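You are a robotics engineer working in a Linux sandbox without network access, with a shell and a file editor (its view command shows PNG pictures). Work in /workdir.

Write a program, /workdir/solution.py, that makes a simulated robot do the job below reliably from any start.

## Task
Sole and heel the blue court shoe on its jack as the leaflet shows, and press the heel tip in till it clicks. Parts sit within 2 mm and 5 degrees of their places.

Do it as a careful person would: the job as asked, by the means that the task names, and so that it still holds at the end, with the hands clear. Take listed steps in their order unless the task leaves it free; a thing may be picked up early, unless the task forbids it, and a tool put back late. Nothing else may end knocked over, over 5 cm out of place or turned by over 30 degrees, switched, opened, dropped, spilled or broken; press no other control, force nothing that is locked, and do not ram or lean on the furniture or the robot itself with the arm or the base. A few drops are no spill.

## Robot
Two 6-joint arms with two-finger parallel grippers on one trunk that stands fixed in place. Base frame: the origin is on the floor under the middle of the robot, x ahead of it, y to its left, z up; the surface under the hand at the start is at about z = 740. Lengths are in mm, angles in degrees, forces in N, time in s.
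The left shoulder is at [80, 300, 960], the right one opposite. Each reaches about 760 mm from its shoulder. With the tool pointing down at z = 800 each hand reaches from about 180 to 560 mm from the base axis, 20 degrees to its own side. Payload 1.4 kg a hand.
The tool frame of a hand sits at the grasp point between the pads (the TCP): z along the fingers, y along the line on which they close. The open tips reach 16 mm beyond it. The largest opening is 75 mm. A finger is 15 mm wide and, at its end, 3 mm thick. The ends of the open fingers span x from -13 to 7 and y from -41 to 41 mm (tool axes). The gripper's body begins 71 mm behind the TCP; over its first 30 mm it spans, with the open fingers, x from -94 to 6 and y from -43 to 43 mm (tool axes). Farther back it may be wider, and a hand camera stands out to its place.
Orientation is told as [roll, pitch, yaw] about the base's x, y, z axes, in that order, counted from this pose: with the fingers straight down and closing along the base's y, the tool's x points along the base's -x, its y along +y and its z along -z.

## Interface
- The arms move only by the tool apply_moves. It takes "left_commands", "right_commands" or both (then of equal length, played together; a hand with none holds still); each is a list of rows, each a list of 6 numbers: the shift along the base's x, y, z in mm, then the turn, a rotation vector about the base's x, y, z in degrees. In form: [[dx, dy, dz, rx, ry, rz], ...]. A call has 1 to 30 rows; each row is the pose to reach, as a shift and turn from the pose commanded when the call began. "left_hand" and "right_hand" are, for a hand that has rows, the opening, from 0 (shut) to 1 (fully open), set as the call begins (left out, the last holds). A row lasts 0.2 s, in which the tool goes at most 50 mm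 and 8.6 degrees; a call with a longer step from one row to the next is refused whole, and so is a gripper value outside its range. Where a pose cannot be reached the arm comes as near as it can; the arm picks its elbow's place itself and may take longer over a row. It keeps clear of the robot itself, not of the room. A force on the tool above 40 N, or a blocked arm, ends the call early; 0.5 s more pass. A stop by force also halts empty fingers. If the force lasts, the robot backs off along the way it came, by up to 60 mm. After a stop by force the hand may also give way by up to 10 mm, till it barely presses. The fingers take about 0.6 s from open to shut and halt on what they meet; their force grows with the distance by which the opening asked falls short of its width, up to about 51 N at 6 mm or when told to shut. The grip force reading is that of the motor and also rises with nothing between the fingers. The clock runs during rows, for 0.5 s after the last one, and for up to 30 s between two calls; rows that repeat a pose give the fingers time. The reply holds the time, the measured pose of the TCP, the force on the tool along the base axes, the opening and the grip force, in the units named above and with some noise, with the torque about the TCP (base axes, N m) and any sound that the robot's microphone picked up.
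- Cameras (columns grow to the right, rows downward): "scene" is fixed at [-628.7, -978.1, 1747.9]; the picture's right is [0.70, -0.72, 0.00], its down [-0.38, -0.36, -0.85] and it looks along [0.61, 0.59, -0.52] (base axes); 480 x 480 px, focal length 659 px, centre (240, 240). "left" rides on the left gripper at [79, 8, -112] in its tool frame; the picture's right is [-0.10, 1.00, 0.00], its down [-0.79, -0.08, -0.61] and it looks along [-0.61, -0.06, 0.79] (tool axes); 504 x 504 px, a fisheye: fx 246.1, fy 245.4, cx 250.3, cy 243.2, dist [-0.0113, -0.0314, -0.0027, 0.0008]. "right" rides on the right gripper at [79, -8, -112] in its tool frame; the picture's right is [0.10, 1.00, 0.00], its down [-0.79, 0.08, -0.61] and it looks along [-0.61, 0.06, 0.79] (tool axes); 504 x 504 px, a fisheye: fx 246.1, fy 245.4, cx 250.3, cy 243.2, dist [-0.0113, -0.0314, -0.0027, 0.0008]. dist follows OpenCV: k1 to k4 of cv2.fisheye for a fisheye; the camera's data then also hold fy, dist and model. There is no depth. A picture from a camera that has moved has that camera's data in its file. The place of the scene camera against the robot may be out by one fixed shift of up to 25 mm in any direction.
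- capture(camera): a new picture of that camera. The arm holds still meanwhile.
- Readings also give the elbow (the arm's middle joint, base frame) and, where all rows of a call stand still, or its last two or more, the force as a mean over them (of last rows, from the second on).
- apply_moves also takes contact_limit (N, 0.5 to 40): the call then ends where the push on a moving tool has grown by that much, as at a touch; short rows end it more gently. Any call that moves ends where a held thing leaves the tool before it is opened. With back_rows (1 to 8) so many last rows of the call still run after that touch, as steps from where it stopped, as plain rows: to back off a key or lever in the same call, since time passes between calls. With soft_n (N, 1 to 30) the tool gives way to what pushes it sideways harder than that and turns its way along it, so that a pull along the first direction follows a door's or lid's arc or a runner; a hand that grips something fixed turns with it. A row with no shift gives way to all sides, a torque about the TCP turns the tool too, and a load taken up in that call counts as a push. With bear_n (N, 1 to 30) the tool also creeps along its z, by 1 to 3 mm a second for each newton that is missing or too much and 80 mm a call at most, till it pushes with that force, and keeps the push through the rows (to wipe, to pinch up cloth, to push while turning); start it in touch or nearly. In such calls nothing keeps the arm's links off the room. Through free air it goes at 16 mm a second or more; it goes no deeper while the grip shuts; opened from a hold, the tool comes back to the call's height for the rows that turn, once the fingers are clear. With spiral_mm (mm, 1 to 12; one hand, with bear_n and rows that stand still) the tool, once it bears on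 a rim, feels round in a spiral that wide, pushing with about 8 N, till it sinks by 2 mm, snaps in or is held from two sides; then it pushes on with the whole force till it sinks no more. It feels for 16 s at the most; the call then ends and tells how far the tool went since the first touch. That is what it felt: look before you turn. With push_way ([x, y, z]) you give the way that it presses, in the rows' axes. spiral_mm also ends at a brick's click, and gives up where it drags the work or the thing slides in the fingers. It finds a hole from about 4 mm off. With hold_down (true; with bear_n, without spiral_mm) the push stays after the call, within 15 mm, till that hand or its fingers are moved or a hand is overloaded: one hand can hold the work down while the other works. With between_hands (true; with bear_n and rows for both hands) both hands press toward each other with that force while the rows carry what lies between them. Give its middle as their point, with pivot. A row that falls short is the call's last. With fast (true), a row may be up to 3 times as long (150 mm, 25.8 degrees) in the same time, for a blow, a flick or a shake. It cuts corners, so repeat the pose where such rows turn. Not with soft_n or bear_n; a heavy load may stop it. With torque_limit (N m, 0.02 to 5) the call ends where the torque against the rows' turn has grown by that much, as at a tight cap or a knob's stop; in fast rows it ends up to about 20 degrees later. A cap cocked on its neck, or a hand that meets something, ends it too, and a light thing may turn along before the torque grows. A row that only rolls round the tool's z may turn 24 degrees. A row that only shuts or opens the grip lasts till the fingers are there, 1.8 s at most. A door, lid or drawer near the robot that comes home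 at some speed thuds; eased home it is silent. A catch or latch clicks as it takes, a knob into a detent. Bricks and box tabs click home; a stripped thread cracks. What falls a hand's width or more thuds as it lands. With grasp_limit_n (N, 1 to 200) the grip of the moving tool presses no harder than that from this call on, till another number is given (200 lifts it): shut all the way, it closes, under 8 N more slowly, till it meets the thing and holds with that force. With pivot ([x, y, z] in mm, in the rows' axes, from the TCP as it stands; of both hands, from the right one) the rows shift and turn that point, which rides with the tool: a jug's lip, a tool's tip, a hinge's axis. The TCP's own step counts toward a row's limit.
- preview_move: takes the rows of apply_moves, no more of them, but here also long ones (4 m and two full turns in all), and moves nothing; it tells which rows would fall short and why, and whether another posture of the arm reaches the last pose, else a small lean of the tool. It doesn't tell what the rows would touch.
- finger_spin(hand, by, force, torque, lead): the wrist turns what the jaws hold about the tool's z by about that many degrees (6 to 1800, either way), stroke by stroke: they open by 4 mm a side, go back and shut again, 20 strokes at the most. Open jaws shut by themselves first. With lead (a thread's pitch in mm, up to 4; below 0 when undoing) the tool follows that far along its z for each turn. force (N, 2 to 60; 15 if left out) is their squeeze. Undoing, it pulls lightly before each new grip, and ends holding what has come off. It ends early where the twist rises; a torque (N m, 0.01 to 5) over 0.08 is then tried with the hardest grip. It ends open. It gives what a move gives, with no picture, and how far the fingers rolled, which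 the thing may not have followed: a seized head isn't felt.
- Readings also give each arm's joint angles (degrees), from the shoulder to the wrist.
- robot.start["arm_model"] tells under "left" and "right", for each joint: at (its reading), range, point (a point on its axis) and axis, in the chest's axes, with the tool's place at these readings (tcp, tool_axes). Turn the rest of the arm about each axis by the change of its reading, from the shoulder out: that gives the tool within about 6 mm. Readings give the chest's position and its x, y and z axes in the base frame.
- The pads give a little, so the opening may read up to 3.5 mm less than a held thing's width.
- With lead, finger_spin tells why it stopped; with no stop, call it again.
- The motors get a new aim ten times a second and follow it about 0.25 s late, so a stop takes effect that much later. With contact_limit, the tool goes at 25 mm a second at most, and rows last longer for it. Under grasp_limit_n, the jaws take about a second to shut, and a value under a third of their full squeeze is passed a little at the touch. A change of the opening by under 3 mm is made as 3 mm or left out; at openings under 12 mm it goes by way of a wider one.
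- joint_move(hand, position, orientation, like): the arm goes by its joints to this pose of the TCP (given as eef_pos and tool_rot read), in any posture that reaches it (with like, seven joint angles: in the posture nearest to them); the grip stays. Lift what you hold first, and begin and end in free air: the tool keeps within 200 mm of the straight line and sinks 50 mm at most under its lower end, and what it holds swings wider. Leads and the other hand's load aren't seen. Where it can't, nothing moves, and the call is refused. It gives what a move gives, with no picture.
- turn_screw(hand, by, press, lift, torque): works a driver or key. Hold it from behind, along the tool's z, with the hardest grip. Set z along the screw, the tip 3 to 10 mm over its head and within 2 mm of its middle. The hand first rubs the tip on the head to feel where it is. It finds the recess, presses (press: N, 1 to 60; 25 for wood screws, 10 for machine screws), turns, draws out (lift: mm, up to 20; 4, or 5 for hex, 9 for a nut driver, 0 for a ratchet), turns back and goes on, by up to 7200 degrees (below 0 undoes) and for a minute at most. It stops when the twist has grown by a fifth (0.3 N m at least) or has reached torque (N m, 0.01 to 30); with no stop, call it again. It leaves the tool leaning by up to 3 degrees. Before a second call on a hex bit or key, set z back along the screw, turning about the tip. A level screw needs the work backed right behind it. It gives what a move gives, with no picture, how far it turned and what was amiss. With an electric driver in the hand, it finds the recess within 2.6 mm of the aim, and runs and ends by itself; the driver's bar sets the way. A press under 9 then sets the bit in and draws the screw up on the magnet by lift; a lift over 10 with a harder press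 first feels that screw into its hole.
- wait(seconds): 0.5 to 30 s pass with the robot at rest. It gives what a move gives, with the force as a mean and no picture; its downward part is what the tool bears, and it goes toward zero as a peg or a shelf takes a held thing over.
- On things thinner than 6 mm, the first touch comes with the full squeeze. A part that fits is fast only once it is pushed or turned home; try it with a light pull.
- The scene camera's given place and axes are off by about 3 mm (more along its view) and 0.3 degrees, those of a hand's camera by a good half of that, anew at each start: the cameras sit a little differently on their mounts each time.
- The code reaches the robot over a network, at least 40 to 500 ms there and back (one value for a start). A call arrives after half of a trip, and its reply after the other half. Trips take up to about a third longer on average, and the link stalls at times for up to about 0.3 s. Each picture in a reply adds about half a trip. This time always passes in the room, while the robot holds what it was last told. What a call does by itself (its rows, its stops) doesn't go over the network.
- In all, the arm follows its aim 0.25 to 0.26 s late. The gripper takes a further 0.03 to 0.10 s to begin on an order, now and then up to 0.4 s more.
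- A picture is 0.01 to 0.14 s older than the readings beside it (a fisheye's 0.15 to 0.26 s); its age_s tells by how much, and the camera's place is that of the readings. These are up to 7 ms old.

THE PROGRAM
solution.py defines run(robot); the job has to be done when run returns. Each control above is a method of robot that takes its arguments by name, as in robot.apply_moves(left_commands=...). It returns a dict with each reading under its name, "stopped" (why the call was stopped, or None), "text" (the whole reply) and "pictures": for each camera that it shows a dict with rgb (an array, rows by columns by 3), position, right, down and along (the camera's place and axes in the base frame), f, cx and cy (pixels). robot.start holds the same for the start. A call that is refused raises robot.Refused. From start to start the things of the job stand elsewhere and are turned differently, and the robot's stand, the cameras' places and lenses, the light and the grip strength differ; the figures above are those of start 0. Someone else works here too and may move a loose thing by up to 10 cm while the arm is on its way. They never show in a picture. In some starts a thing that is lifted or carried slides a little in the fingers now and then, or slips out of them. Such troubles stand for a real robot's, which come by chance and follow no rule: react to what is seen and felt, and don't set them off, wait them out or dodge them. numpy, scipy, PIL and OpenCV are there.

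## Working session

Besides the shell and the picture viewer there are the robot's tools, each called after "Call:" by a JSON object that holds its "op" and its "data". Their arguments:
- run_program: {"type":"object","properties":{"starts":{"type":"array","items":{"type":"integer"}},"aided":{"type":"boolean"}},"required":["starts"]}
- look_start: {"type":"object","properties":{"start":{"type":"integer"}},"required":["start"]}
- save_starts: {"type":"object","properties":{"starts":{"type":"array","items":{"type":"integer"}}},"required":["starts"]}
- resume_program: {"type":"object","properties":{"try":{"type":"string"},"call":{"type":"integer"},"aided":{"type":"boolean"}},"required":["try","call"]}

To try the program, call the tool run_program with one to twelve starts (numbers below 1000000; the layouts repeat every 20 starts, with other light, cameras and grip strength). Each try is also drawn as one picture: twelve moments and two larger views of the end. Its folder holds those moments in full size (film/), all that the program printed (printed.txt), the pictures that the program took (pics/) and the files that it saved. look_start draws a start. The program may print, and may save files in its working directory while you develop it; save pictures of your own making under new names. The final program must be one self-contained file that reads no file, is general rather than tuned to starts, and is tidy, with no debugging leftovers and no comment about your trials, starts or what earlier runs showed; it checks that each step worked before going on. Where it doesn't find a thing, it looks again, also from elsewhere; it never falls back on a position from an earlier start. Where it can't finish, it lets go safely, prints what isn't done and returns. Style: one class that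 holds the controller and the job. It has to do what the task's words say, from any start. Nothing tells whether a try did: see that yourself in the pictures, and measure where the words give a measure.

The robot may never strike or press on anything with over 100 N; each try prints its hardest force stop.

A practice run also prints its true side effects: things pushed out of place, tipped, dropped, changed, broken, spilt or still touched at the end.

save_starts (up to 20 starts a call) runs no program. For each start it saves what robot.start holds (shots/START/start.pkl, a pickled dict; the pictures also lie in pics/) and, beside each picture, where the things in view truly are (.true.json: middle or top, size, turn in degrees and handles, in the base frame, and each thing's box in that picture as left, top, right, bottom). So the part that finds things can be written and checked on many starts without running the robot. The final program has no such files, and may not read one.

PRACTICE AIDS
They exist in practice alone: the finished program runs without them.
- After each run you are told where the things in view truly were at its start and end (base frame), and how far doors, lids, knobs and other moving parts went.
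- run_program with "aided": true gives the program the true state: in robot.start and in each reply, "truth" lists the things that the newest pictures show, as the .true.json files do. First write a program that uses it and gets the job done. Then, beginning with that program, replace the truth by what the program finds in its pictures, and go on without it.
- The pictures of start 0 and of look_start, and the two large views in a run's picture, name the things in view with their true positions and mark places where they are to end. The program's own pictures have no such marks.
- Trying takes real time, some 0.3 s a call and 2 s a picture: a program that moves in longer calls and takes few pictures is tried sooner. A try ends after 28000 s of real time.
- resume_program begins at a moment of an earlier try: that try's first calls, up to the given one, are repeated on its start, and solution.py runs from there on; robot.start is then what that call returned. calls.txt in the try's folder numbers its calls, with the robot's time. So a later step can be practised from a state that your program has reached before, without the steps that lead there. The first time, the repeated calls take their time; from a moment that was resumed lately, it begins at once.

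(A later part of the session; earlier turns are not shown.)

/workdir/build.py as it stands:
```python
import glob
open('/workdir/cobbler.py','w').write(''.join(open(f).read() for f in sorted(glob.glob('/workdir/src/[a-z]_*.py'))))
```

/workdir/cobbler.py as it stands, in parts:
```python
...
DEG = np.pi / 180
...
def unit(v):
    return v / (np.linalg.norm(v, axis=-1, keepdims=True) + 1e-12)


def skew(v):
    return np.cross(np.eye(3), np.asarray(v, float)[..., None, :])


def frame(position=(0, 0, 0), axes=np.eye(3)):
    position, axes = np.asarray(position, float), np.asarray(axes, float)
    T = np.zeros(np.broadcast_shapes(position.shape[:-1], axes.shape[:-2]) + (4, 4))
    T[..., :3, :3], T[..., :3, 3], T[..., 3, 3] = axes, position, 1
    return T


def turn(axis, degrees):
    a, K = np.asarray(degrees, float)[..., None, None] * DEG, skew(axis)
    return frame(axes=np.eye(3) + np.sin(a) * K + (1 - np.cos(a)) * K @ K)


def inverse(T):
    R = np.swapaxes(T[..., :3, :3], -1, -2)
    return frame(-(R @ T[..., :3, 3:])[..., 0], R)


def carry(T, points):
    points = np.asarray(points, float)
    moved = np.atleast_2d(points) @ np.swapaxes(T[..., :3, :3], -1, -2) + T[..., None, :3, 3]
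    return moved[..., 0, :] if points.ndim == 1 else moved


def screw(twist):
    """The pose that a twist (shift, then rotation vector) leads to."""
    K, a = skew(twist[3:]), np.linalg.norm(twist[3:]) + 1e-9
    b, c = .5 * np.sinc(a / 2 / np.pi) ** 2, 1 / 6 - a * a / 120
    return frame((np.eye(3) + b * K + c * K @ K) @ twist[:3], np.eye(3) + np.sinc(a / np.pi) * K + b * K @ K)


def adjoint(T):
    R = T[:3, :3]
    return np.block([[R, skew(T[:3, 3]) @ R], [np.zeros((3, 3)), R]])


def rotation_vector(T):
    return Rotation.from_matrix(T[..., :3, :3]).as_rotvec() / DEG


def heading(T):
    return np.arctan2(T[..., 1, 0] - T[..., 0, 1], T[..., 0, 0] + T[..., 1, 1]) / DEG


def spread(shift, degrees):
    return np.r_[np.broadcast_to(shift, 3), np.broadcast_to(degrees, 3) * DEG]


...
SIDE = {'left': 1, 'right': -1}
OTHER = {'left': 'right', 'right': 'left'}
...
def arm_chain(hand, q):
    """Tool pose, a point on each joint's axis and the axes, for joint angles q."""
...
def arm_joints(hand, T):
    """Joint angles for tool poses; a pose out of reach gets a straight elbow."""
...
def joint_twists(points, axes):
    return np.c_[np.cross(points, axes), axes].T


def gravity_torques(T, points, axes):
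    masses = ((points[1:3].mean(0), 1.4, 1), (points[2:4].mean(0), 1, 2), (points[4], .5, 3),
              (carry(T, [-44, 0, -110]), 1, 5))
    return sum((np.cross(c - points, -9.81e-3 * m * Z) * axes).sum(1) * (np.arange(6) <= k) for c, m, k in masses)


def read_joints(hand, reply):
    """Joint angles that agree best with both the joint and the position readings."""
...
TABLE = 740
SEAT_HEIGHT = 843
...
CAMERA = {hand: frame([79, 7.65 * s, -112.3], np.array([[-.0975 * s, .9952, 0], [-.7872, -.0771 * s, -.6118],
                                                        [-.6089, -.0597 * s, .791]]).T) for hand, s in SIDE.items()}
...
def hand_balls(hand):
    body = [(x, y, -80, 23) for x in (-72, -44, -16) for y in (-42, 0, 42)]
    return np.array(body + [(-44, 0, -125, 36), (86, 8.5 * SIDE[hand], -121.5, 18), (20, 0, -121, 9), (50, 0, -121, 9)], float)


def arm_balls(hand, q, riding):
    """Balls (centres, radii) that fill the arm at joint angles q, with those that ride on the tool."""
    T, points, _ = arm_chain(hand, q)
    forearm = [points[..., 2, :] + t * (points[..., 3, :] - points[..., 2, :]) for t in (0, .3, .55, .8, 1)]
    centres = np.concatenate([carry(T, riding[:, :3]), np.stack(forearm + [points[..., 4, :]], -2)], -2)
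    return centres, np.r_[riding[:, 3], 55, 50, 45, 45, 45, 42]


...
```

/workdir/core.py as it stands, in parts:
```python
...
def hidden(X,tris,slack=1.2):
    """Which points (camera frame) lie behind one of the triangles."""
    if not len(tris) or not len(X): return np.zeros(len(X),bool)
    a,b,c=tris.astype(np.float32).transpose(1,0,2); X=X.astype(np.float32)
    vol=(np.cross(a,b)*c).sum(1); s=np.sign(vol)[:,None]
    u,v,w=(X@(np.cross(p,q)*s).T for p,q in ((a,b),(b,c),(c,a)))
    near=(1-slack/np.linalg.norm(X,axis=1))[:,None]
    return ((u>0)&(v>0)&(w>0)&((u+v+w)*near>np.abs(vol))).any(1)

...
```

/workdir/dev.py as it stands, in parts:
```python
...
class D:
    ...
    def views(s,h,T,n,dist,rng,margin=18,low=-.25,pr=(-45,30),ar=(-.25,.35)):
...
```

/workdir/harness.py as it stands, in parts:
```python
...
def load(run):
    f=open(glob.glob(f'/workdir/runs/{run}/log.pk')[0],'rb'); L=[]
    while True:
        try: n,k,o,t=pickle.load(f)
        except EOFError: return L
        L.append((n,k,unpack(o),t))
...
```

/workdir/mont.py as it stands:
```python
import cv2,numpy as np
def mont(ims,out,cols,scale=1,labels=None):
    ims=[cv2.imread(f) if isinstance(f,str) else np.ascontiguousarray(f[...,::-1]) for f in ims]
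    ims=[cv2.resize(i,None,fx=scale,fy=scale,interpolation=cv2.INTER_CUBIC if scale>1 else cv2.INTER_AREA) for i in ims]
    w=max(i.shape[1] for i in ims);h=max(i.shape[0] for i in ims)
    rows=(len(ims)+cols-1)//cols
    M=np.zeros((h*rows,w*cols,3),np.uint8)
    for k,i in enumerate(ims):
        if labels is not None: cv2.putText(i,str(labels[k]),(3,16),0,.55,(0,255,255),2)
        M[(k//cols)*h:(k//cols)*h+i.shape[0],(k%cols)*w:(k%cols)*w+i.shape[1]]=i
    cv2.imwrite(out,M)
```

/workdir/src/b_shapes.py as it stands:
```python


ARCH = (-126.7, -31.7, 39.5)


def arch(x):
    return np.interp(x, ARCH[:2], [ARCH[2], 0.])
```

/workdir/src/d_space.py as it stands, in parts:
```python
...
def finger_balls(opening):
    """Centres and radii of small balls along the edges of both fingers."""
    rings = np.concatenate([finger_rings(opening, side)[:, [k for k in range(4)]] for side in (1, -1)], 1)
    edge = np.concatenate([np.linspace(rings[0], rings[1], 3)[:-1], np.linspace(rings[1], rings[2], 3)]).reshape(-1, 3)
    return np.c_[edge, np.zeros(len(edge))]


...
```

View /workdir/v/a.png

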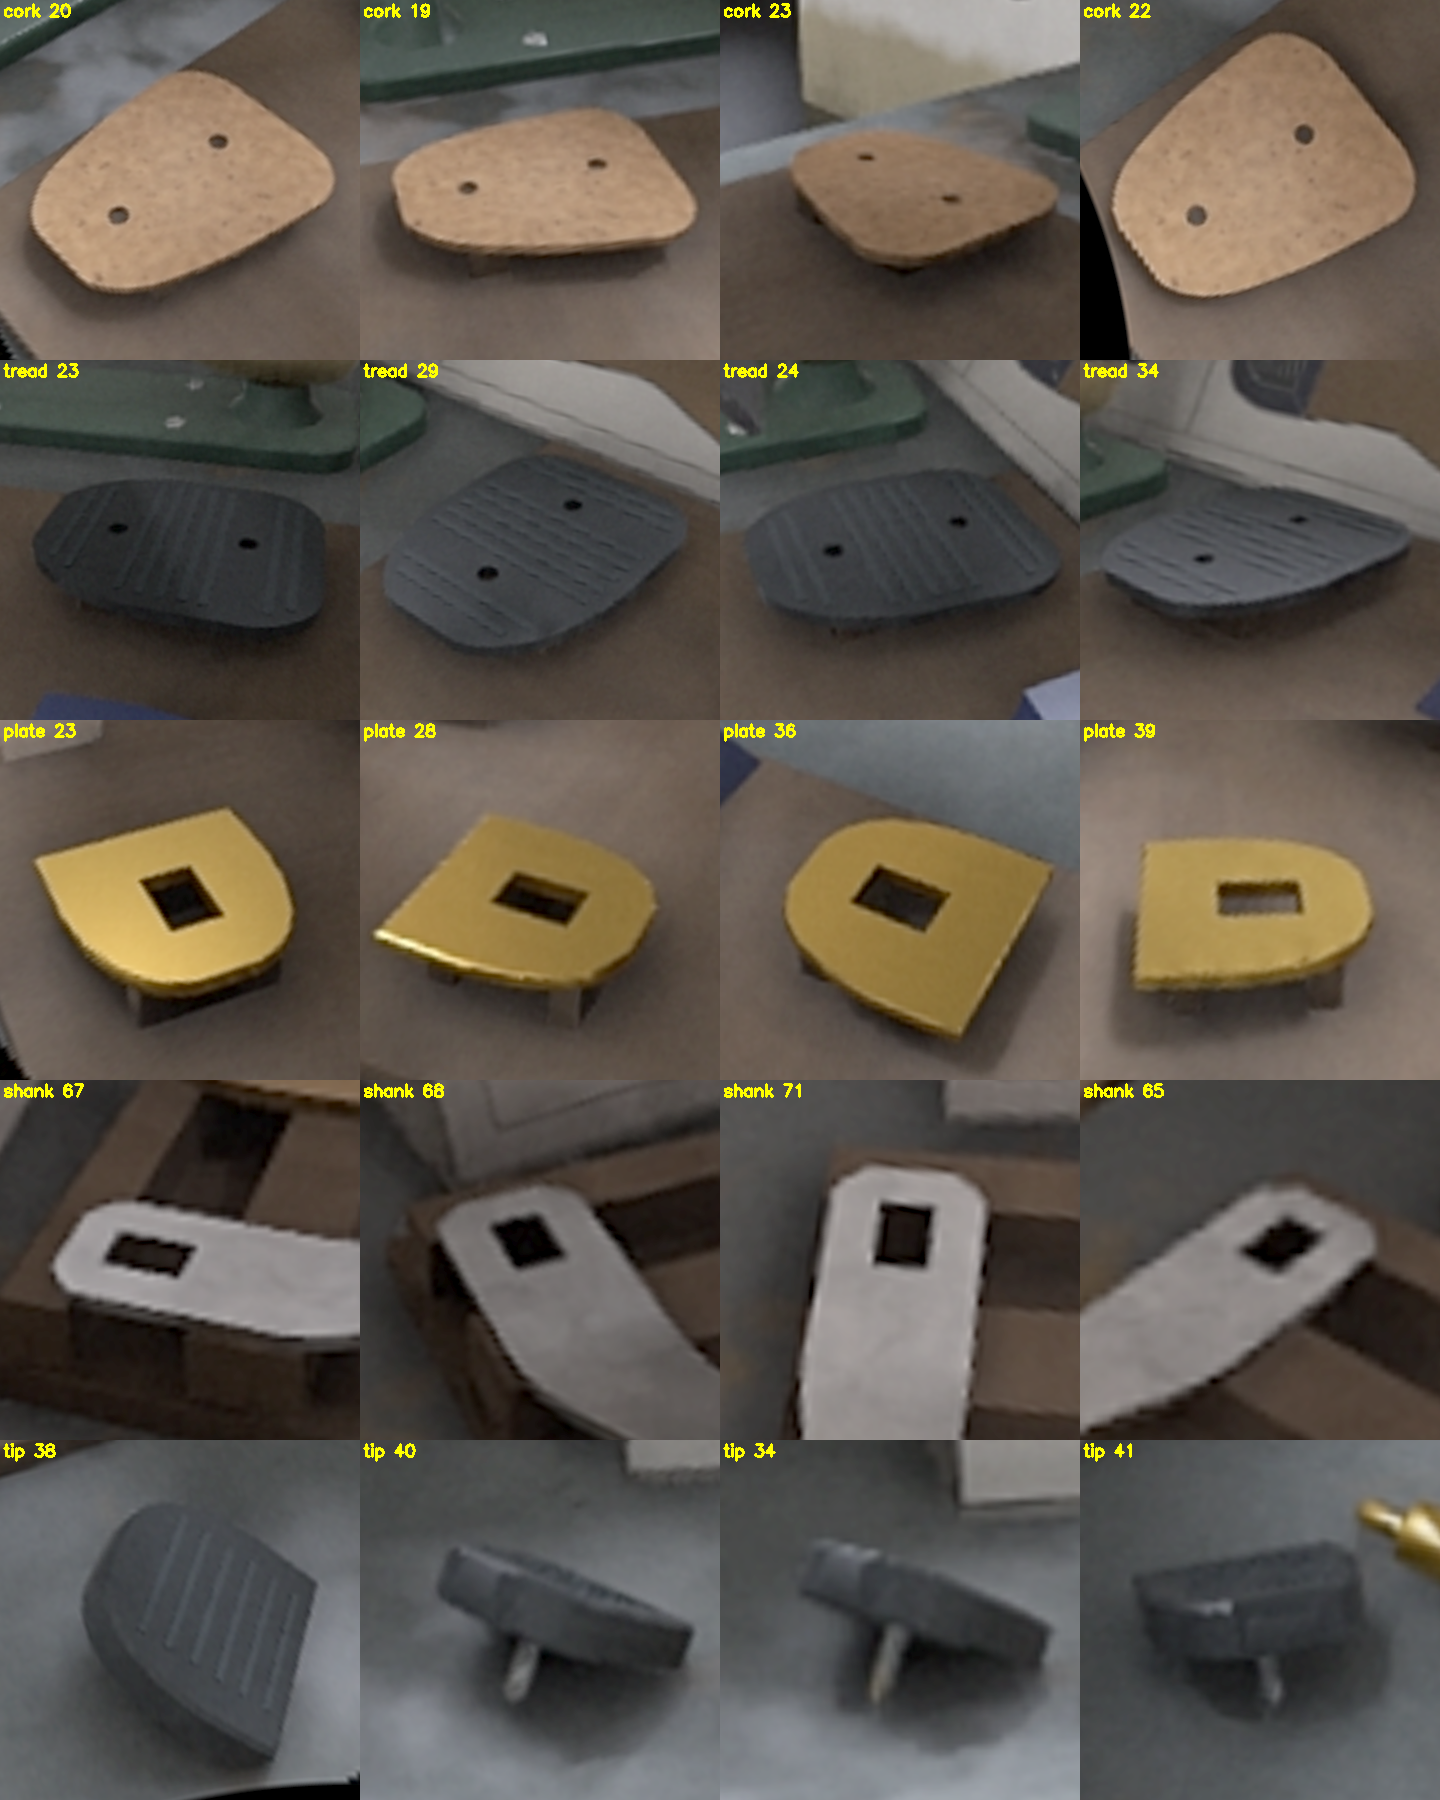

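```bash
cd /workdir && cat > tables.py <<'E'
"""dev: write src/b_a_tables.py from a dict of arrays"""
import numpy as np, textwrap
DOC={'ARCH':'x of both bends and the rise between them','PINS':'x, y and top of the three locating pins',
'PIN':'radius, radius at the top, length of the taper','POST':'half sizes, half sizes at the top, heights of chamfer and top, bore',
'HOLES':'radius of a pin hole, half sizes of a slot','BEVELS':'rounding of the edges of shank, cork, sole, tread and plate','RIM':'height of the rim round the insole',
'HEEL':'D-shaped sections from the seat up','TIP':'D-shaped sections from the pin up','TIP_PIN':'radius, length, length of the point, thickness of the tip',
'HOLDER':'half sizes, height, radius of the hole','INSOLE':'outlines, counter-clockwise'}
ORDER=['ARCH','PINS','PIN','POST','HOLES','BEVELS','RIM','HEEL','PLATE','TIP','TIP_PIN','HOLDER','INSOLE','UPPER','SOLE','SHANK','CORK','TREAD']
def write(p):
    out=['\n\n# ---------------------------------------------------------------- shapes of the shoe and its parts\n'
     '# Every part is given in its final place. The origin lies on the post\'s axis at the heel seat,\n# x runs from the toe to the heel and z up.\n\n']
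    for k in ORDER:
        v=np.array(p[k],float); f=lambda a,d:'('+', '.join('%g'%(round(x,d)+0) for x in a)+')'
        d=1 if k in ORDER[-6:] else 2
        s=f(v,d)[1:-1] if v.ndim==1 else ', '.join(f(r,d).replace(' ','~') for r in v)
        one=f'{k} = np.array([{s}])'.replace('~',' '); doc='  # '+DOC[k] if k in DOC else ''
        if len(one+doc)<=120: out.append(one+doc+'\n')
        else: out.append(f'{k} = np.array([{doc}\n'+'\n'.join('    '+l.replace('~',' ') for l in textwrap.wrap(s,113,break_on_hyphens=False))+'])\n')
    open('/workdir/src/b_a_tables.py','w').write(''.join(out))
E
python3 - <<'E'
import pickle,numpy as np,tables
p,poses,cams=pickle.load(open('model1.pkl','rb'))
ins=p['insole']; ins=np.r_[ins[:55],[[-9.5,-9],[-10,-4],[-11,0],[-9,4],[-7,9]],ins[76:]]
c=np.r_[ins,ins[:1]]; s=np.r_[0,np.cumsum(np.linalg.norm(np.diff(c,axis=0),axis=1))]; t=np.linspace(0,s[-1],101)[:-1]
ins=np.c_[np.interp(t,s,c[:,0]),np.interp(t,s,c[:,1])]
tables.write(dict(ARCH=p['arch'],PINS=np.c_[p['pins'],p['pintop']],PIN=p['pinr'],POST=p['post'],HOLES=np.r_[p['hole'],p['slot']],BEVELS=[.6,.6,.5,.8,.7],RIM=[2.5],
 HEEL=p['heel'],PLATE=p['plate'],TIP=[[-18,-8,16.5,17,16.6,.8],[-18,-8,16.5,17,16.6,.8]],TIP_PIN=[1.6,12,2,7.5],HOLDER=[12,12,16,2.4],INSOLE=ins,UPPER=p['rim'],SOLE=p['sole'],SHANK=p['shank'],CORK=p['cork'],TREAD=p['tread']))
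E
rm src/b_shapes.py
cat > src/b_b_shapes.py <<'E'
FACES = {'shank': (0, 2.5), 'cork': (0, 2.5), 'sole': (2.5, 6.5), 'tread': (6.5, 10), 'heel': (6.5, 38.3),
         'plate': (38.3, 41.3), 'tip': (41.8, 49.5)}  # under and upper side; the first four lie on the arch
PARTS = list(FACES)
PLAIN, BOLD, MARK = range(3)
FINGER = np.array([  # z, near x, far x, then y of the four corners beyond half the opening
    (-58, 7.2, -67.9, 3.2, 25.7, 20, 4.2), (-11.4, 6, -29.6, .7, 7.6, 7, .8), (15.3, 6.2, -5.4, 0, 2.7, 2.6, -.1)])


def arch(x):
    return np.interp(x, ARCH[:2], [ARCH[2], 0.])


def ring(outline, z, arched=False):
    if not arched:
        return np.c_[outline, np.full(len(outline), z)]
    corners = []
    for a, b in zip(outline, np.roll(outline, -1, 0)):
        bends = sorted((x for x in ARCH[:2] if (a[0] - x) * (b[0] - x) < 0), key=lambda x: abs(x - a[0]))
        corners += [a] + [a + (b - a) * (x - a[0]) / (b[0] - a[0]) for x in bends]
    return np.c_[corners, z + arch(np.array(corners)[:, 0])]


def circle(x, y, radius):
    a = np.arange(12) * 30 * DEG
    return np.c_[x + radius * np.cos(a), y + radius * np.sin(a)]


def rectangle(a, b):
    return np.array([(a, b), (-a, b), (-a, -b), (a, -b)], float)


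def dee(front, middle, back, half, front_half, power):
    a = np.arange(-90, 91, 15) * DEG
    curve = np.c_[middle + (back - middle) * np.abs(np.cos(a)) ** power, half * np.sign(a) * np.abs(np.sin(a)) ** power]
    return np.r_[[(front, -front_half)], curve, [(front, front_half)]]


def upward(corners):
    step = np.roll(corners, -1, 0) - corners
    return unit(Z - X * (step[:, 2] / (step[:, 0] + 1e-9))[:, None])


def solid(rings, weights, kind=BOLD):
    """Edges (ends, normals of both faces, weight, kind) and triangles of a body through rings, bottom first."""
    a = np.array(rings)
    b, n = np.roll(a, -1, 1), a.shape[1]
    sides = unit(np.cross(b[:-1] + b[1:] - a[:-1] - a[1:], a[1:] + b[1:] - a[:-1] - b[:-1]))
    faces = np.r_[[-upward(a[0])], sides, [upward(a[-1])]]
    edges = [np.c_[a[k], b[k], faces[k], faces[k + 1], [(w, kind)] * n] for k, w in enumerate(weights)]
    edges += [np.c_[a[k], a[k + 1], np.roll(s, 1, 0), s, [(weights[k + 1], kind)] * n] for k, s in enumerate(sides)]
    quads = [(a[k], b[k], b[k + 1], a[k + 1]) for k in range(len(sides))]
    for k in (0, -1):
        spine = a[k, :, 1].mean() * Y
        quads.append((a[k], b[k], b[k] * [1, 0, 1] + spine, a[k] * [1, 0, 1] + spine))
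    return np.vstack(edges), np.vstack([np.stack([q[0], q[k], q[k + 1]], 1) for q in quads for k in (1, 2)])


def marking(corners, weight=1., side=1):
    """A line on a face that looks up (side 1) or down (side -1); counter-clockwise round what counts as the thing."""
    normal, corners = side * upward(corners[::side]), corners[::side]
    return np.c_[corners, np.roll(corners, -1, 0), normal, normal, [(weight, MARK)] * len(corners)], np.zeros((0, 3, 3))


def mesh(pieces):
    """Points along the edges of these pieces, and the triangles that hide what is behind them."""
    edges, triangles = (np.vstack(x) for x in zip(*pieces))
    edges = edges[edges[:, 12] > 0]
    length = np.linalg.norm(edges[:, 3:6] - edges[:, :3], axis=1)
    count = np.maximum(1, np.round(length / 1.71)).astype(int)
    i = np.repeat(np.arange(len(edges)), count)
    share = (np.arange(len(i)) - (np.cumsum(count) - count)[i] + .5) / count[i]
    start, end, first, second, (weight, kind) = *edges[i, :12].reshape(-1, 4, 3).swapaxes(0, 1), edges[i, 12:].T
    along, points = unit(end - start), start + (end - start) * share[:, None]
    area = np.linalg.norm(np.cross(triangles[:, 1] - triangles[:, 0], triangles[:, 2] - triangles[:, 0]), axis=1)
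    return Record(points=points, along=along, normals=np.array([first, second]), weight=weight, kind=kind,
                  outward=np.where((kind == MARK)[:, None], np.cross(along, first), first + second),
                  sharp=((first * second).sum(1) < .8) | (kind == MARK), length=(length / count)[i],
                  triangles=triangles[area > .05], middle=(points.min(0) + points.max(0)) / 2)


def holes(name, outlines, arched):
    return [marking(ring(outline, z, arched)[::-1], 1.5, side)
            for outline in outlines for z, side in zip(FACES[name], (-1, 1))]


def shape(name):
    slot, eyes = rectangle(*HOLES[1:]), [circle(x, y, HOLES[0]) for x, y, _ in PINS]
    flat = {'shank': (SHANK, [eyes[2], slot]), 'cork': (CORK, eyes[:2]), 'sole': (SOLE, eyes + [slot]),
            'tread': (TREAD, eyes[:2]), 'plate': (dee(*PLATE), [slot])}
    if name in flat:
        (outline, cuts), bevel, arched = flat[name], BEVELS[list(flat).index(name)], name != 'plate'
        rings = [ring(outline, z, arched) for z in FACES[name] + np.array([bevel, -bevel])]
        return mesh([solid(rings, (1, 1))] + holes(name, cuts, arched))
    if name == 'heel':
        rings = [ring(dee(*section), z) for section, z in zip(HEEL, np.linspace(*FACES[name], len(HEEL)))]
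        return mesh([solid(rings, [1] * len(rings))] + holes(name, [slot], False))
    if name == 'tip':
        (radius, length, point, thickness), z = TIP_PIN, FACES[name][0]
        pin = [ring(circle(0, 0, r), z - depth) for r, depth in ((.6, length), (radius, length - point), (radius, 0))]
        return mesh([solid([ring(dee(*TIP[0]), z), ring(dee(*TIP[1]), z + thickness)], (1, 1)), solid(pin, (.6, .6, .6), PLAIN)])
    if name == 'holder':
        z = FACES['tip'][0]
        return mesh([solid([ring(rectangle(*HOLDER[:2]), h) for h in (z - HOLDER[2], z)], (.3, 1)),
                     marking(ring(circle(0, 0, HOLDER[3]), z)[::-1], 2)])
    a, b, top_a, top_b, chamfer, top, bore = POST
    post = [ring(rectangle(a, b), 0.), ring(rectangle(a, b), chamfer), ring(rectangle(top_a, top_b), top)]
    pins = [solid([ring(circle(x, y, r), z) for r, z in ((PIN[0], arch(x)), (PIN[0], end - PIN[2]), (PIN[1], end))],
                  (.3, 1, 1), PLAIN) for x, y, end in PINS]
    rim = solid([ring(UPPER, z, True) for z in (RIM[0] - 2, RIM[0])], (0, .5), PLAIN)[0]
    last = solid([ring(UPPER, z, True) for z in (-50, 0)], (0, 0))[1]
    return mesh(pins + [solid(post, (.3, 1, 1), PLAIN), marking(ring(circle(0, 0, bore), top)[::-1], 1.5),
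                        marking(ring(INSOLE, 0, True)), (rim, last)])


def finger_rings(opening, side):
    z, near, far, *y = FINGER.T
    rings = np.stack([np.c_[x, side * (w + opening / 2), z] for x, w in zip((near, near, far, far), y)], 1)
    return rings if side > 0 else rings[:, ::-1]


def finger_mesh(opening):
    return mesh([solid(finger_rings(opening, side), (1, 1, 1)) for side in (1, -1)])


MESH = {name: shape(name) for name in PARTS + ['shoe', 'holder']}
E
cat > src/c_vision.py <<'E'


# ---------------------------------------------------------------- fitting shapes to pictures

TINT = {  # weights of log red, green and blue under which a thing stands out from the bench
    'shoe': (.7, .3, -.3), 'shank': (.2, .4, .4), 'cork': (1, .2, -.4), 'sole': (1, .2, -.4), 'tread': (-2, 0, 1.6),
    'heel': (-.8, -.8, 1.5), 'plate': (.7, .7, -1.2), 'tip': (-.9, -.3, .2), 'holder': (.4, .4, .2)}


def prepare(picture):
    rgb = picture['rgb'].astype(np.float32)
    mixed = cv2.GaussianBlur(rgb @ np.float32([(.35, .5, .15), (.7, -.6, -.1), (-.25, -.45, .7)]).T, (0, 0), .7)
    return Record(focal=np.array([picture['f'], picture['fy']]), centre=np.array([picture['cx'], picture['cy']]) + .5,
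                  bend=np.r_[np.flip(picture['dist']), 1], tones=np.log(rgb + 20), pose=None, solids={}, balls=None,
                  slopes=[cv2.Scharr(mixed, -1, *way, scale=1 / 32) for way in ((1, 0), (0, 1))])


def project(view, points):
    r = np.hypot(points[..., 0], points[..., 1]) + 1e-9
    angle = np.arctan2(r, points[..., 2])
    radius = angle * np.polyval(view.bend, np.minimum(angle, 1.3) ** 2)
    return points[..., :2] * (radius / r)[..., None] * view.focal + view.centre


def sample(image, pixels):
    u = pixels.astype(np.float32)
    return cv2.remap(image, u[..., 0], u[..., 1], cv2.INTER_LINEAR, borderMode=cv2.BORDER_REPLICATE)


def in_picture(view, pixels):
    """Which pixels lie in the lens's circle and are not covered by the gripper's body."""
    u, v = np.moveaxis(pixels - view.centre, -1, 0)
    return (np.hypot(u, v) < 236) & ((v < 52) | (np.abs(u) > 175))


def behind(points, triangles, slack=1.2):
    """Which points (camera frame) lie behind one of the triangles."""
    a, b, c = triangles.astype(np.float32).swapaxes(0, 1)
    volume = (np.cross(a, b) * c).sum(1)
    u, v, w = (points.astype(np.float32) @ (np.cross(p, q) * np.sign(volume)[:, None]).T for p, q in ((a, b), (b, c), (c, a)))
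    nearer = (1 - slack / np.linalg.norm(points, axis=1)).astype(np.float32)[:, None]
    return ((u > 0) & (v > 0) & (w > 0) & ((u + v + w) * nearer > np.abs(volume))).any(1)


def covered(view, points, name=None):
    """Which points (camera frame) are hidden by the other things or by the other arm."""
    ray, far = unit(points), np.linalg.norm(points, axis=1)
    along = np.minimum(ray @ view.balls[:, :3].T, far[:, None])
    hidden = (((ray[:, None] * along[..., None] - view.balls[:, :3]) ** 2).sum(2) < view.balls[:, 3] ** 2).any(1)
    for other, triangles in view.solids.items():
        corners = unit(triangles.reshape(-1, 3))
        middle = unit(corners.mean(0))
        near = ~hidden & (ray @ middle > (corners @ middle).min())
        if other != name and near.any():
            hidden[near] = behind(points[near], triangles)
    return hidden


def outline(view, name, shape_, pose):
    """The edge points of a thing that a picture should show: pixels, outward normals, weights and slopes by the twist."""
    T = inverse(view.pose) @ pose
    R, points = T[:3, :3], carry(T, shape_.points)
    facing = (shape_.normals * (inverse(T)[:3, 3] - shape_.points)).sum(2) > 0
    border = facing[0] != facing[1]
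    i = np.flatnonzero((border | (shape_.sharp & facing.all(0))) & (points[:, 2] > 20))
    i = i[in_picture(view, project(view, points[i]))]
    i = i[~behind(points[i], carry(T, shape_.triangles))]
    i = i[~covered(view, points[i], name)]
    pixels = project(view, points[i])
    slope = np.stack([project(view, points[i] + .01 * axis) - pixels for axis in R.T], 2) / .01
    along, outward = ((slope @ way[i, :, None])[..., 0] for way in (shape_.along, shape_.outward))
    normals = unit(along)[:, ::-1] * [1, -1]
    normals *= np.where((normals * outward).sum(1) < 0, -1, 1)[:, None]
    clear = border[i] | (shape_.kind[i] == MARK)
    weight = shape_.weight[i] * np.minimum(1, np.linalg.norm(along, axis=1) * shape_.length[i] / 2.2) * np.where(clear, 1, .5)
    return Record(index=i, pixels=pixels, normals=normals, weight=weight, clear=clear, bold=clear & (shape_.kind[i] != PLAIN),
                  slope=np.concatenate([slope, -slope @ skew(shape_.points[i])], 2))


def match(view, edge, reach):
    """For each edge point the way to the picture's edge along its normal, how distinct that is and its polarity."""
    n, t = edge.normals, edge.normals[:, ::-1] * [1, -1]
    s = np.arange(-np.ceil(2.5 * reach + 1), np.ceil(2.5 * reach + 1) + .1, .5)
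    line = edge.pixels[:, None] + s[:, None] * n[:, None]
    gx, gy = (sum(sample(g, line + k * t[:, None]) for k in (-.8, .8)) / 2 for g in view.slopes)
    across, aside = (gx * way[:, 0, None, None] + gy * way[:, 1, None, None] for way in (n, t))
    strength = np.linalg.norm(across, axis=2)
    before, peak, after = strength[:, :-2], strength[:, 1:-1], strength[:, 2:]
    is_peak = (peak >= before) & (peak > after)
    place = s[1:-1] + is_peak * .25 * (before - after) / np.minimum(before - 2 * peak + after, -1e-6)
    merit = np.maximum(peak - .8 * np.linalg.norm(aside, axis=2)[:, 1:-1], 0) ** 2 * is_peak
    merit = merit / (merit + 4) * np.sqrt(peak / (strength.max(1, keepdims=True) + 1e-6))
    gap, shift = (way @ edge.pixels.T - (way * edge.pixels).sum(1)[:, None] for way in (n, t))
    twin = (np.abs(shift) < 2) & (np.abs(n @ n.T) > .85) & (np.abs(gap) > .35 + .3 * np.abs(shift))
    low, high = np.where(twin & (gap < 0), gap, -99).max(1), np.where(twin & (gap > 0), gap, 99).min(1)
    if reach < 1.6:
        merit *= (place > low[:, None] / 2) & (place < high[:, None] / 2)
    best = np.arange(len(n)), (merit * np.exp(-.5 * (place / reach) ** 2)).argmax(1)
    return Record(way=place[best], merit=merit[best], alone=np.clip((np.minimum(-low, high) - .5) / 2.5, .1, 1),
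                  polarity=np.tanh(across[:, 1:-1, 0][best] / 15))


def refine(views, name, shape_, pose, doubt, reaches=(2.2, 1.5, 1.1, 1)):
    """The pose that best fits the edges near a guess, with what the pictures tell about it and how well it fits."""
    moved = np.zeros(6)
    for reach in reaches:
        curvature, pull, hits, points = np.zeros((6, 6)), np.zeros(6), 0, 1e-6
        for view in views:
            edge = outline(view, name, shape_, pose)
            if len(edge.index) < 8:
                continue
            found = match(view, edge, reach)
            weight = edge.weight * found.merit * found.alone / (1 + (found.way / (.7 * reach)) ** 2) ** 2 / .8 ** 2
            A = np.c_[(edge.normals[:, None] @ edge.slope)[:, 0], found.polarity, edge.clear]
            H, g = A.T @ (A * weight[:, None]), A.T @ (weight * found.way)
            glare = H[:6, 6:] @ np.linalg.inv(H[6:, 6:] + np.diag([1 / .3 ** 2, 1 / .15 ** 2]))
            curvature += H[:6, :6] - glare @ H[6:, :6]
            pull += g[:6] - glare @ g[6:]
            hits += (edge.weight * edge.clear) @ (np.minimum(1, found.merit / .6) * np.exp(-(found.way / 1.2) ** 2))
            points += edge.weight @ edge.clear
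        step = np.linalg.solve(np.eye(6) + doubt @ curvature, doubt @ pull - moved)
        pose, moved = pose @ screw(step), moved + step
    return Record(pose=pose, curvature=curvature, pull=pull - curvature @ step, quality=hits / points, points=points)


def contrast(views, name, pose, twists, width):
    """How well a thing stands out by its tint, for each of many small twists of its pose."""
    score, total = 0, 1e-6
    for view in views:
        edge = outline(view, name, MESH[name], pose)
        i = np.flatnonzero(edge.bold)
        i = i[::len(i) // 70 + 1]
        if len(i) > 5:
            tone = cv2.GaussianBlur(view.tones @ np.float32(TINT[name]), (0, 0), width / 2)
            pixels, out = edge.pixels[i] + (edge.slope[i] @ twists.T).transpose(2, 0, 1), edge.normals[i] * width
            score = score + np.tanh((sample(tone, pixels - out) - sample(tone, pixels + out)) / .4) @ edge.weight[i]
            total += edge.weight[i].sum()
    return score / (total + 3) + np.zeros(len(twists))


def blur_of(view, name, pose, doubt):
    """By how many pixels a thing's edges may be off."""
    edge = outline(view, name, MESH[name], pose)
    A = (edge.normals[:, None] @ edge.slope)[:, 0]
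    return np.sqrt(((A @ doubt) * A).sum() / max(1, len(A)))


def close_in(views, name, pose, doubt, random):
    """Narrow a vague pose down by trying many poses, till its edges are within reach."""
    for _ in range(6):
        blur = blur_of(views[-1], name, pose, doubt)
        if blur < 1.5:
            break
        draws = random.normal(size=(1200, 6))
        twists = draws @ np.linalg.cholesky(doubt + np.diag(spread(.01, .01) ** 2)).T
        score = contrast(views, name, pose, twists, np.clip(blur / 1.8, 1.5, 9)) - .004 * (draws ** 2).sum(1)
        best = twists[np.argsort(-score)[:25]]
        pose, doubt = pose @ screw(best[:8].mean(0)), np.cov(best.T) + .08 * doubt
    return pose
E
python3 - <<'E'
import re
s=open('/workdir/src/d_space.py').read()
s=re.sub(r"FINGER = np.array\(.*\n","",s)
s=re.sub(r"def finger_rings.*?\n\n\n","",s,flags=re.S,count=1)
s=s.replace("[:, [k for k in range(4)]]","")
open('/workdir/src/d_space.py','w').write(s)
E
python3 build.py && python3 -c "
import time;t=time.time()
import cobbler as c; print(time.time()-t,{k:(len(m.points),len(m.triangles)) for k,m in c.MESH.items()})"
```

```text
0.2589755058288574 {'shank': (459, 138), 'cork': (324, 136), 'sole': (914, 348), 'tread': (338, 140), 'heel': (820, 172), 'plate': (215, 82), 'tip': (322, 166), 'shoe': (1195, 636), 'holder': (160, 16)}
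```

```bash
cd /workdir && python3 - <<'E'
s=open('src/c_vision.py').read()
s=s.replace("""            pixels, out = edge.pixels[i] + (edge.slope[i] @ twists.T).transpose(2, 0, 1), edge.normals[i] * width
""","""            points, out = MESH[name].points[edge.index[i]], edge.normals[i] * width
            points = points + twists[:, None, :3] - points @ skew(twists[:, 3:])
            pixels = project(view, carry(inverse(view.pose) @ pose, points))
""")
s+='''

def doubt_about(name, pose, shift, degrees):
    """Covariance of a thing's twist, from the spread of its middle and its turn along the axes that pose is given in."""
    A = adjoint(frame(MESH[name].middle, pose[:3, :3].T))
    return A @ np.diag(spread(shift, degrees) ** 2) @ A.T


def blobs(view, name, middle, reach):
    """Places round the middle, at its height, where a patch of the thing's tint and size shows."""
    x, y = (np.arange(-r, r + 1, 3.) for r in reach)
    grid = middle + np.stack(np.broadcast_arrays(x[:, None], y, 0), -1)
    points = carry(inverse(view.pose), grid)
    pixels = project(view, points)
    shown = in_picture(view, pixels)
    shown[shown] = ~covered(view, points[shown], name)
    tone, size = sample(view.tones @ np.float32(TINT[name]), pixels), np.ptp(MESH[name].points[:, 1]) / 3
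    inner, outer = (cv2.GaussianBlur(tone * shown, (0, 0), s) / (cv2.GaussianBlur(shown * 1., (0, 0), s) + 1e-3)
                    for s in (size / 4, size / 1.5))
    score = (inner - outer) * shown
    peaks = (score > .04) & (score >= cv2.dilate(score, np.ones((int(size) | 1,) * 2)))
    return grid[peaks][np.argsort(-score[peaks])[:5]]


def sweep(view, name, spots, stances, headings):
    """The likeliest poses of a thing near these spots, best first."""
    size, middle, found = np.ptp(MESH[name].points, axis=0), MESH[name].middle, []
    x, y = (np.linspace(-s / 4, s / 4, int(s / 8) * 2 + 1) for s in size[:2])
    shifts = np.stack(np.broadcast_arrays(x[:, None], y, 0), -1).reshape(-1, 3)
    for spot in spots:
        width = np.clip(size[0] ** .5 * 130 / np.linalg.norm(spot - view.pose[:3, 3]), 2, 7)
        for stance in stances:
            for angle in headings:
                pose = frame(spot) @ turn(Z, angle) @ stance @ frame(-middle)
                twists = np.c_[shifts @ stance[:3, :3], 0 * shifts]
                score = contrast([view], name, pose, twists, width)
                found.append((score.max(), pose @ screw(twists[score.argmax()])))
    poses = []
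    for _, pose in sorted(found, key=lambda item: -item[0]):
        if all(np.linalg.norm(carry(pose, middle) - carry(other, middle)) > 15
               or np.linalg.norm(rotation_vector(pose @ inverse(other))) > 28 for other in poses):
            poses.append(pose)
            if len(poses) == 12:
                break
    return poses
'''
open('src/c_vision.py','w').write(s)
s=open('src/a_geometry.py').read()
s=s.replace('''def heading(T):''','''def twist_of(T):
    return np.r_[T[:3, 3], rotation_vector(T) * DEG]


def tilt(T):
    return np.arccos(np.clip(T[..., 2, 2], -1, 1)) / DEG


def heading(T):''')
open('src/a_geometry.py','w').write(s)
E
mv src/e_class.py old_class.py
cat > src/e_a_state.py <<'E'


# ---------------------------------------------------------------- the controller and the job

ARM_ERRORS = np.array([  # what the readings do not show, as mean and spread; six numbers to a row
    [np.zeros(6), np.array([2, 2, 2, 2, 2, 2]) * DEG],  # the joints' zero points
    [np.array([0, .05, .07, .3, 1, 0]) * DEG, np.array([0, .05, .07, .3, .5, .3]) * DEG],  # their give under load
    [np.array([-.15, 0, 0, 0, 0, 0]) * DEG, np.array([.08, .05, .05, .05, .05, .05]) * DEG],  # their play
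    [np.zeros(6), np.array([.07, .05, .06, .1, .12, .12]) * DEG],  # what changes from move to move
    [np.zeros(6), spread(4, .5)],  # the shoulder's place
    [np.zeros(6), spread(1.5, .2)]])  # the camera's seat
FRICTION = np.array([.15, 1, .45, .2, .25, .3]) * DEG


class Cobbler:
    """Keeps a joint estimate of the arms' errors and the things' poses, and does the job with it."""

    def __init__(self, robot):
        self.robot, self.reply = robot, robot.start
        self.random = np.random.default_rng(0)
        self.q = {hand: read_joints(hand, robot.start) for hand in SIDE}
        self.aim = dict(self.q)
        self.lag = {hand: np.zeros(6) for hand in SIDE}
        self.opening = dict.fromkeys(SIDE, 75.)
        self.fixtures = {'bench': frame([450, 0, TABLE]), 'anything': frame([430, 0, 900]),
                         'leaflet': frame([490, 0, TABLE]) @ turn(Y, 31)}
        self.poses, self.holder_of, self.views = {}, {}, []
        self.slots = {'left': np.arange(36), 'right': np.arange(36, 72)}
        self.slots.update({name: 72 + 6 * i + np.arange(6) for i, name in enumerate(MESH)})
        self.state, spreads = (np.r_[np.tile(ARM_ERRORS[:, k].ravel(), 2), np.zeros(6 * len(MESH))] for k in (0, 1))
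        self.doubt = np.diag(spreads ** 2)

    # ------------------------------------------------------------ the estimate

    def errors(self, hand, q):
        """How far the joints lie from these readings, the loads on them and the shoulder's true pose."""
        zero, give, play, wobble, stand, _ = self.state[self.slots[hand]].reshape(6, 6)
        load, shoulder = gravity_torques(*arm_chain(hand, q)), frame([60, 300 * SIDE[hand], 960])
        return zero + give * load + play * self.lag[hand] + wobble, load, shoulder @ screw(stand) @ inverse(shoulder)

    def tool(self, hand):
        """The true tool pose, and how its twist in the base frame depends on the state."""
        error, load, base = self.errors(hand, self.q[hand])
        T, points, axes = arm_chain(hand, self.q[hand] + error)
        joints, slope = joint_twists(points, axes), np.zeros((6, len(self.state)))
        slope[:, self.slots[hand][:30]] = np.c_[joints, joints * load, joints * self.lag[hand], joints, adjoint(frame(points[0]))]
        return base @ T, slope

    def eye(self, hand):
        T, slope = self.tool(hand)
        seat = self.slots[hand][30:]
        T = T @ CAMERA[hand] @ screw(self.state[seat])
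        slope[:, seat] = adjoint(T)
        return T, slope

    def locate(self, name):
        if name in SIDE:
            return self.tool(name)
        T, slope = self.tool(self.holder_of[name]) if name in self.holder_of else (np.eye(4), np.zeros((6, len(self.state))))
        T = T @ self.poses[name]
        slope[:, self.slots[name]] = adjoint(T)
        return T, slope

    def pose(self, name):
        return self.locate(name)[0]

    def relation(self, origin, name):
        """A thing's pose in a frame (given with its slope), and the slope of its own twist."""
        T, slope = self.locate(name)
        return inverse(origin[0]) @ T, adjoint(inverse(T)) @ (slope - origin[1])

    def absorb(self, relation, pose, curvature, pull=np.zeros(6)):
        """Kalman update with a measurement of a relative pose."""
        total = np.zeros(len(self.state))
        for _ in range(3):
            T, slope = relation()
            gain = self.doubt @ slope.T @ np.linalg.inv(np.eye(6) + curvature @ slope @ self.doubt @ slope.T)
            step = gain @ (pull + curvature @ (twist_of(inverse(T) @ pose) + slope @ total)) - total
            total += step
            self.state[:72] += step[:72]
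            for name in self.poses:
                self.poses[name] = self.poses[name] @ screw(step[self.slots[name]])
        self.doubt -= gain @ curvature @ slope @ self.doubt
        self.doubt = (self.doubt + self.doubt.T) / 2

    def loosen(self, name, shift, degrees):
        """Allow for a thing having moved by about so much along and about its own axes."""
        self.doubt[np.ix_(self.slots[name], self.slots[name])] += doubt_about(name, np.eye(4), shift, degrees)

    def put(self, name, pose, doubt):
        i = self.slots[name]
        self.poses[name] = pose
        self.holder_of.pop(name, None)
        self.doubt[i] = self.doubt[:, i] = 0
        self.doubt[np.ix_(i, i)] = doubt

    def note(self, reply):
        """Take in the readings after a move."""
        self.reply = reply
        for hand in SIDE:
            q, wobble = read_joints(hand, reply), self.slots[hand][18:24]
            way = np.abs(q - self.q[hand]).max()
            kept = np.exp(-way / .3) * (.8 if way > .06 * DEG else 1)
            self.q[hand], self.opening[hand] = q, reply[hand + '_opening']
            self.lag[hand] = np.tanh(2 * (self.aim[hand] - q) / FRICTION)
            self.state[wobble] *= kept
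            self.doubt[wobble] *= kept
            self.doubt[:, wobble] *= kept
            self.doubt[wobble, wobble] += (1 - kept ** 2) * ARM_ERRORS[3, 1] ** 2

    # ------------------------------------------------------------ seeing

    def stage(self, view, hand):
        """Tell a view where its camera is and what may stand in its way."""
        view.pose = self.eye(hand)[0]
        to_eye = inverse(view.pose)
        view.solids = {name: carry(to_eye @ self.pose(name), MESH[name].triangles) for name in self.poses}
        view.solids.update({h: carry(to_eye @ self.pose(h), finger_mesh(self.opening[h]).triangles) for h in SIDE})
        if 'shoe' in self.poses:
            corners = carry(to_eye @ self.fixtures['leaflet'], [(0, -215, 0), (0, 215, 0), (0, 215, 310), (0, -215, 310)])
            view.solids['leaflet'] = corners[[(0, 1, 2), (0, 2, 3)], :]
        centres, radii = arm_balls(OTHER[hand], self.true_joints(OTHER[hand]), hand_balls(OTHER[hand]))
        view.balls = np.c_[carry(to_eye, centres), radii]

    def observe(self, view, hand, name):
        """Fit a thing where it is expected in a new picture. Tells the fit; a poor one is not used."""
        self.stage(view, hand)
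        T, slope = self.relation(self.eye(hand), name)
        pose, doubt = view.pose @ T, slope @ self.doubt @ slope.T
        if name in SIDE:
            fit, floor = refine([view], name, finger_mesh(self.opening[name]), pose, doubt, (4, 3, 2, 1.5, 1)), spread(.2, .2) ** 2 * np.eye(6)
        else:
            fit = refine([view], name, MESH[name], close_in([view], name, pose, doubt, self.random), doubt)
            floor = doubt_about(name, np.eye(4), .12, 25 / np.ptp(MESH[name].points[:, 0]))
        fit.good = fit.points > 12 and fit.quality > .45
        if fit.good:
            soften = np.linalg.inv(np.eye(6) + fit.curvature @ floor)
            self.absorb(lambda: self.relation(self.eye(hand), name), inverse(view.pose) @ fit.pose, soften @ fit.curvature, soften @ fit.pull)
            self.stage(view, hand)
        return fit

    def true_joints(self, hand):
        return arm_joints(hand, self.pose(hand))
E
cat > replay.py <<'E'
"""dev only: feed a log to the estimator"""
from harness import *
from cobbler import *
import cobbler as cb
from mont import mont
NAMES={'steel shank':'shank','leather sole':'sole','cork filler':'cork','rubber tread':'tread','block heel':'heel','heel plate':'plate','heel tip':'tip','unsoled court shoe':'shoe'}
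def truths(o): return {NAMES.get(t['name'],t['name']):t for t in o.get('truth',[])}
def steps(L,c):
    """yields (i,hand,picture,truth,tag) for captures, keeps c's readings and aims"""
    for i,(n,k,o,t) in enumerate(L):
        if n=='apply_moves':
            for h in SIDE:
                if h+'_commands' in k:
                    r=np.array(k[h+'_commands'][-1]); T=arm_chain(h,c.aim[h])[0]
                    c.aim[h]=arm_joints(h,frame(T[:3,3]+r[:3],Rotation.from_rotvec(r[3:],degrees=True).as_matrix()@T[:3,:3]))
        if 'left_eef_pos' in o and n!='start': c.note(o)
        if n in('capture','start'):
            for h,p in o['pictures'].items():
                if h!='scene': yield i,h,p,truths(o),t
def overlay(view,rgb,items,size=None,n=400,g=.7):
    """items: (name,mesh,pose); crop round the first one; upright"""
    E=[outline(view,*it) for it in items]; u=E[0].pixels if len(E[0].pixels) else np.array([[250,150.]])
    m=(u.min(0)+u.max(0))/2; s=size or max(np.ptp(u,axis=0).max()*1.25,60); k=n/s
    A=np.array([[-k,0,n/2+k*m[0]],[0,-k,n/2+k*m[1]]]); im=cv2.warpAffine((255*(rgb/255.)**g).astype(np.uint8),A,(n,n),flags=cv2.INTER_CUBIC)
    for e,col in zip(E,[(255,0,0),(0,255,0),(0,255,255),(255,0,255),(255,255,0)]*3):
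        for x,y in (e.pixels@A[:,:2].T+A[:,2]+.5).astype(int):
            if 0<=x<n and 0<=y<n: im[y,x:x+1+(k>3)]=col
    return im
E
python3 build.py; cat > /tmp/t1.py <<'E'
import sys; sys.path.insert(0,'/workdir')
from replay import *
ims=[];lab=[]
for s in (0,1,2,3,4,8,11,12,14,16,17,18):
    L=load(f'011_start{s}'); c=Cobbler(Record(start=L[0][2])); tr={}
    for l in L: tr.update(truths(l[2]))
    out=[]
    for i,h,p,_,tag in steps(L,c):
        v=prepare(p); t0=time.time()
        if i==0: f=c.observe(v,h,h); out.append('f%.2f'%f.quality); continue
        c.stage(v,h)
        if 'shoe' not in c.poses:
            sp=blobs(v,'shoe',np.array([450,20,865.]),(170,200)); P=sweep(v,'shoe',sp[:3],[np.eye(4)],[-12,-6,0,6,12])
            best=None
            for T in P[:3]:
                T=frame([0,0,SEAT_HEIGHT-T[2,3]])@T
                c.put('shoe',T,doubt_about('shoe',T,[8,8,.01],[.01,.01,3])); R,J=c.relation(c.eye(h),'shoe'); D=J@c.doubt@J.T
                f=refine([v],'shoe',MESH['shoe'],close_in([v],'shoe',T,D,c.random),D); out.append('(%.2f)'%f.quality)
                if best is None or f.quality>best.quality: best=f
            T=frame([*best.pose[:2,3],SEAT_HEIGHT])@turn(Z,heading(best.pose)); c.put('shoe',T,doubt_about('shoe',T,[30,30,.01],[.01,.01,3]))
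            c.absorb(lambda:c.relation(c.eye(h),'shoe'),inverse(v.pose)@best.pose,np.linalg.inv(doubt_about('shoe',T,2,1)))
            c.fixtures['leaflet']=frame([T[0,3]+31,T[1,3],TABLE])@turn(Y,31)
        f=c.observe(v,h,'shoe'); out.append('%.2f/%d'%(f.quality,f.points))
        if tag=='over': ims.append(overlay(v,p['rgb'],[('shoe',MESH['shoe'],f.pose)],n=330)); lab.append(s)
    T=c.pose('shoe'); print(s,' '.join(out),T[:2,3]-tr['shoe']['centre'][:2]-[90.7,0],heading(T).round(2))
mont(ims,'v/a.png',6,1,lab)
E
time python3 /tmp/t1.py
```

```text
0 f0.84 f0.85 (0.67) (0.31) (0.78) 0.82/204 0.84/274 0.86/318 0.83/352 0.86/176 0.39/39 0.00/0 0.90/6 0.00/0 0.00/0 0.71/330 0.86/331 0.71/95 0.69/173 [ 3.23 11.38] 1.54
1 f0.78 f0.86 (0.86) (0.17) (0.18) 0.86/145 0.85/286 0.87/337 0.81/396 0.81/153 0.00/0 0.20/1 0.52/197 0.88/336 0.85/335 0.92/144 0.76/177 [-1.64 -9.57] -1.28
2 f0.86 f0.91 (0.85) (0.36) (0.85) 0.86/296 0.78/212 0.84/337 0.84/287 0.87/93 0.61/36 0.89/66 0.05/0 0.00/0 0.67/72 0.87/312 0.83/253 0.76/152 0.77/93 [-3.24 -0.21] -0.14
3 f0.70 f0.81 (0.56) (0.50) (0.27) 0.61/160 0.82/252 0.76/308 0.76/351 0.74/184 0.68/131 0.00/0 0.60/40 0.00/0 0.67/50 0.49/368 0.31/342 0.41/113 0.65/135 [ 1.99 22.47] 2.19
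4 f0.90 f0.92 (0.80) (0.26) (0.23) 0.83/242 0.74/189 0.80/339 0.81/369 0.68/23 0.57/49 0.62/69 0.00/0 0.62/6 0.00/0 0.00/0 0.85/303 0.86/360 0.84/178 0.45/171 [ 6.86 -2.75] -0.23
8 f0.91 f0.77 (0.71) (0.71) (0.26) 0.76/187 0.82/270 0.79/301 0.85/343 0.85/174 0.61/40 0.00/0 0.68/63 0.81/11 0.00/0 0.00/0 0.65/321 0.82/321 0.59/127 0.75/222 [  5.16 -14.68] -1.79
11 f0.91 f0.89 (0.86) (0.32) (0.20) 0.86/258 0.81/223 0.86/307 0.82/345 0.86/169 0.73/9 0.83/67 0.78/33 [ 0.25 -5.42] -1.36
12 f0.84 f0.82 (0.86) (0.23) (0.16) 0.87/169 0.86/269 0.86/333 0.83/317 0.85/83 0.00/0 0.83/167 0.00/0 0.00/0 0.00/0 0.00/0 0.83/326 0.85/372 0.75/158 0.84/157 [-3.63 -7.29] -1.04
14 f0.92 f0.72 (0.87) (0.35) (0.87) 0.87/274 0.82/206 0.86/328 0.87/295 0.89/96 0.48/29 0.87/58 0.82/27 0.00/0 0.00/0 0.73/320 0.84/342 0.73/162 0.71/222 [-6.41 -6.6 ] -1.01
16 f0.73 f0.82 (0.81) (0.27) (0.68) 0.81/228 0.82/253 0.83/323 0.80/366 0.85/140 0.58/42 0.86/67 0.65/40 [-2.65  5.25] 0.35
17 f0.79 f0.86 (0.72) (0.64) (0.25) 0.84/227 0.84/247 0.86/319 0.81/375 0.89/155 0.72/41 0.89/72 0.00/0 0.55/27 0.00/0 0.00/0 0.85/328 0.80/340 0.92/175 0.83/205 [-3.8   9.27] 0.89
18 f0.91 f0.69 (0.77) (0.25) (0.27) 0.76/216 0.78/192 0.87/373 0.82/335 0.00/0 0.67/71 0.00/0 0.00/0 0.00/0 0.00/0 0.00/0 0.76/319 0.80/292 0.73/180 0.64/155 [-4.32 -7.38] -1.01
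real	0m13.022s
user	0m12.569s
sys	0m0.429s
```

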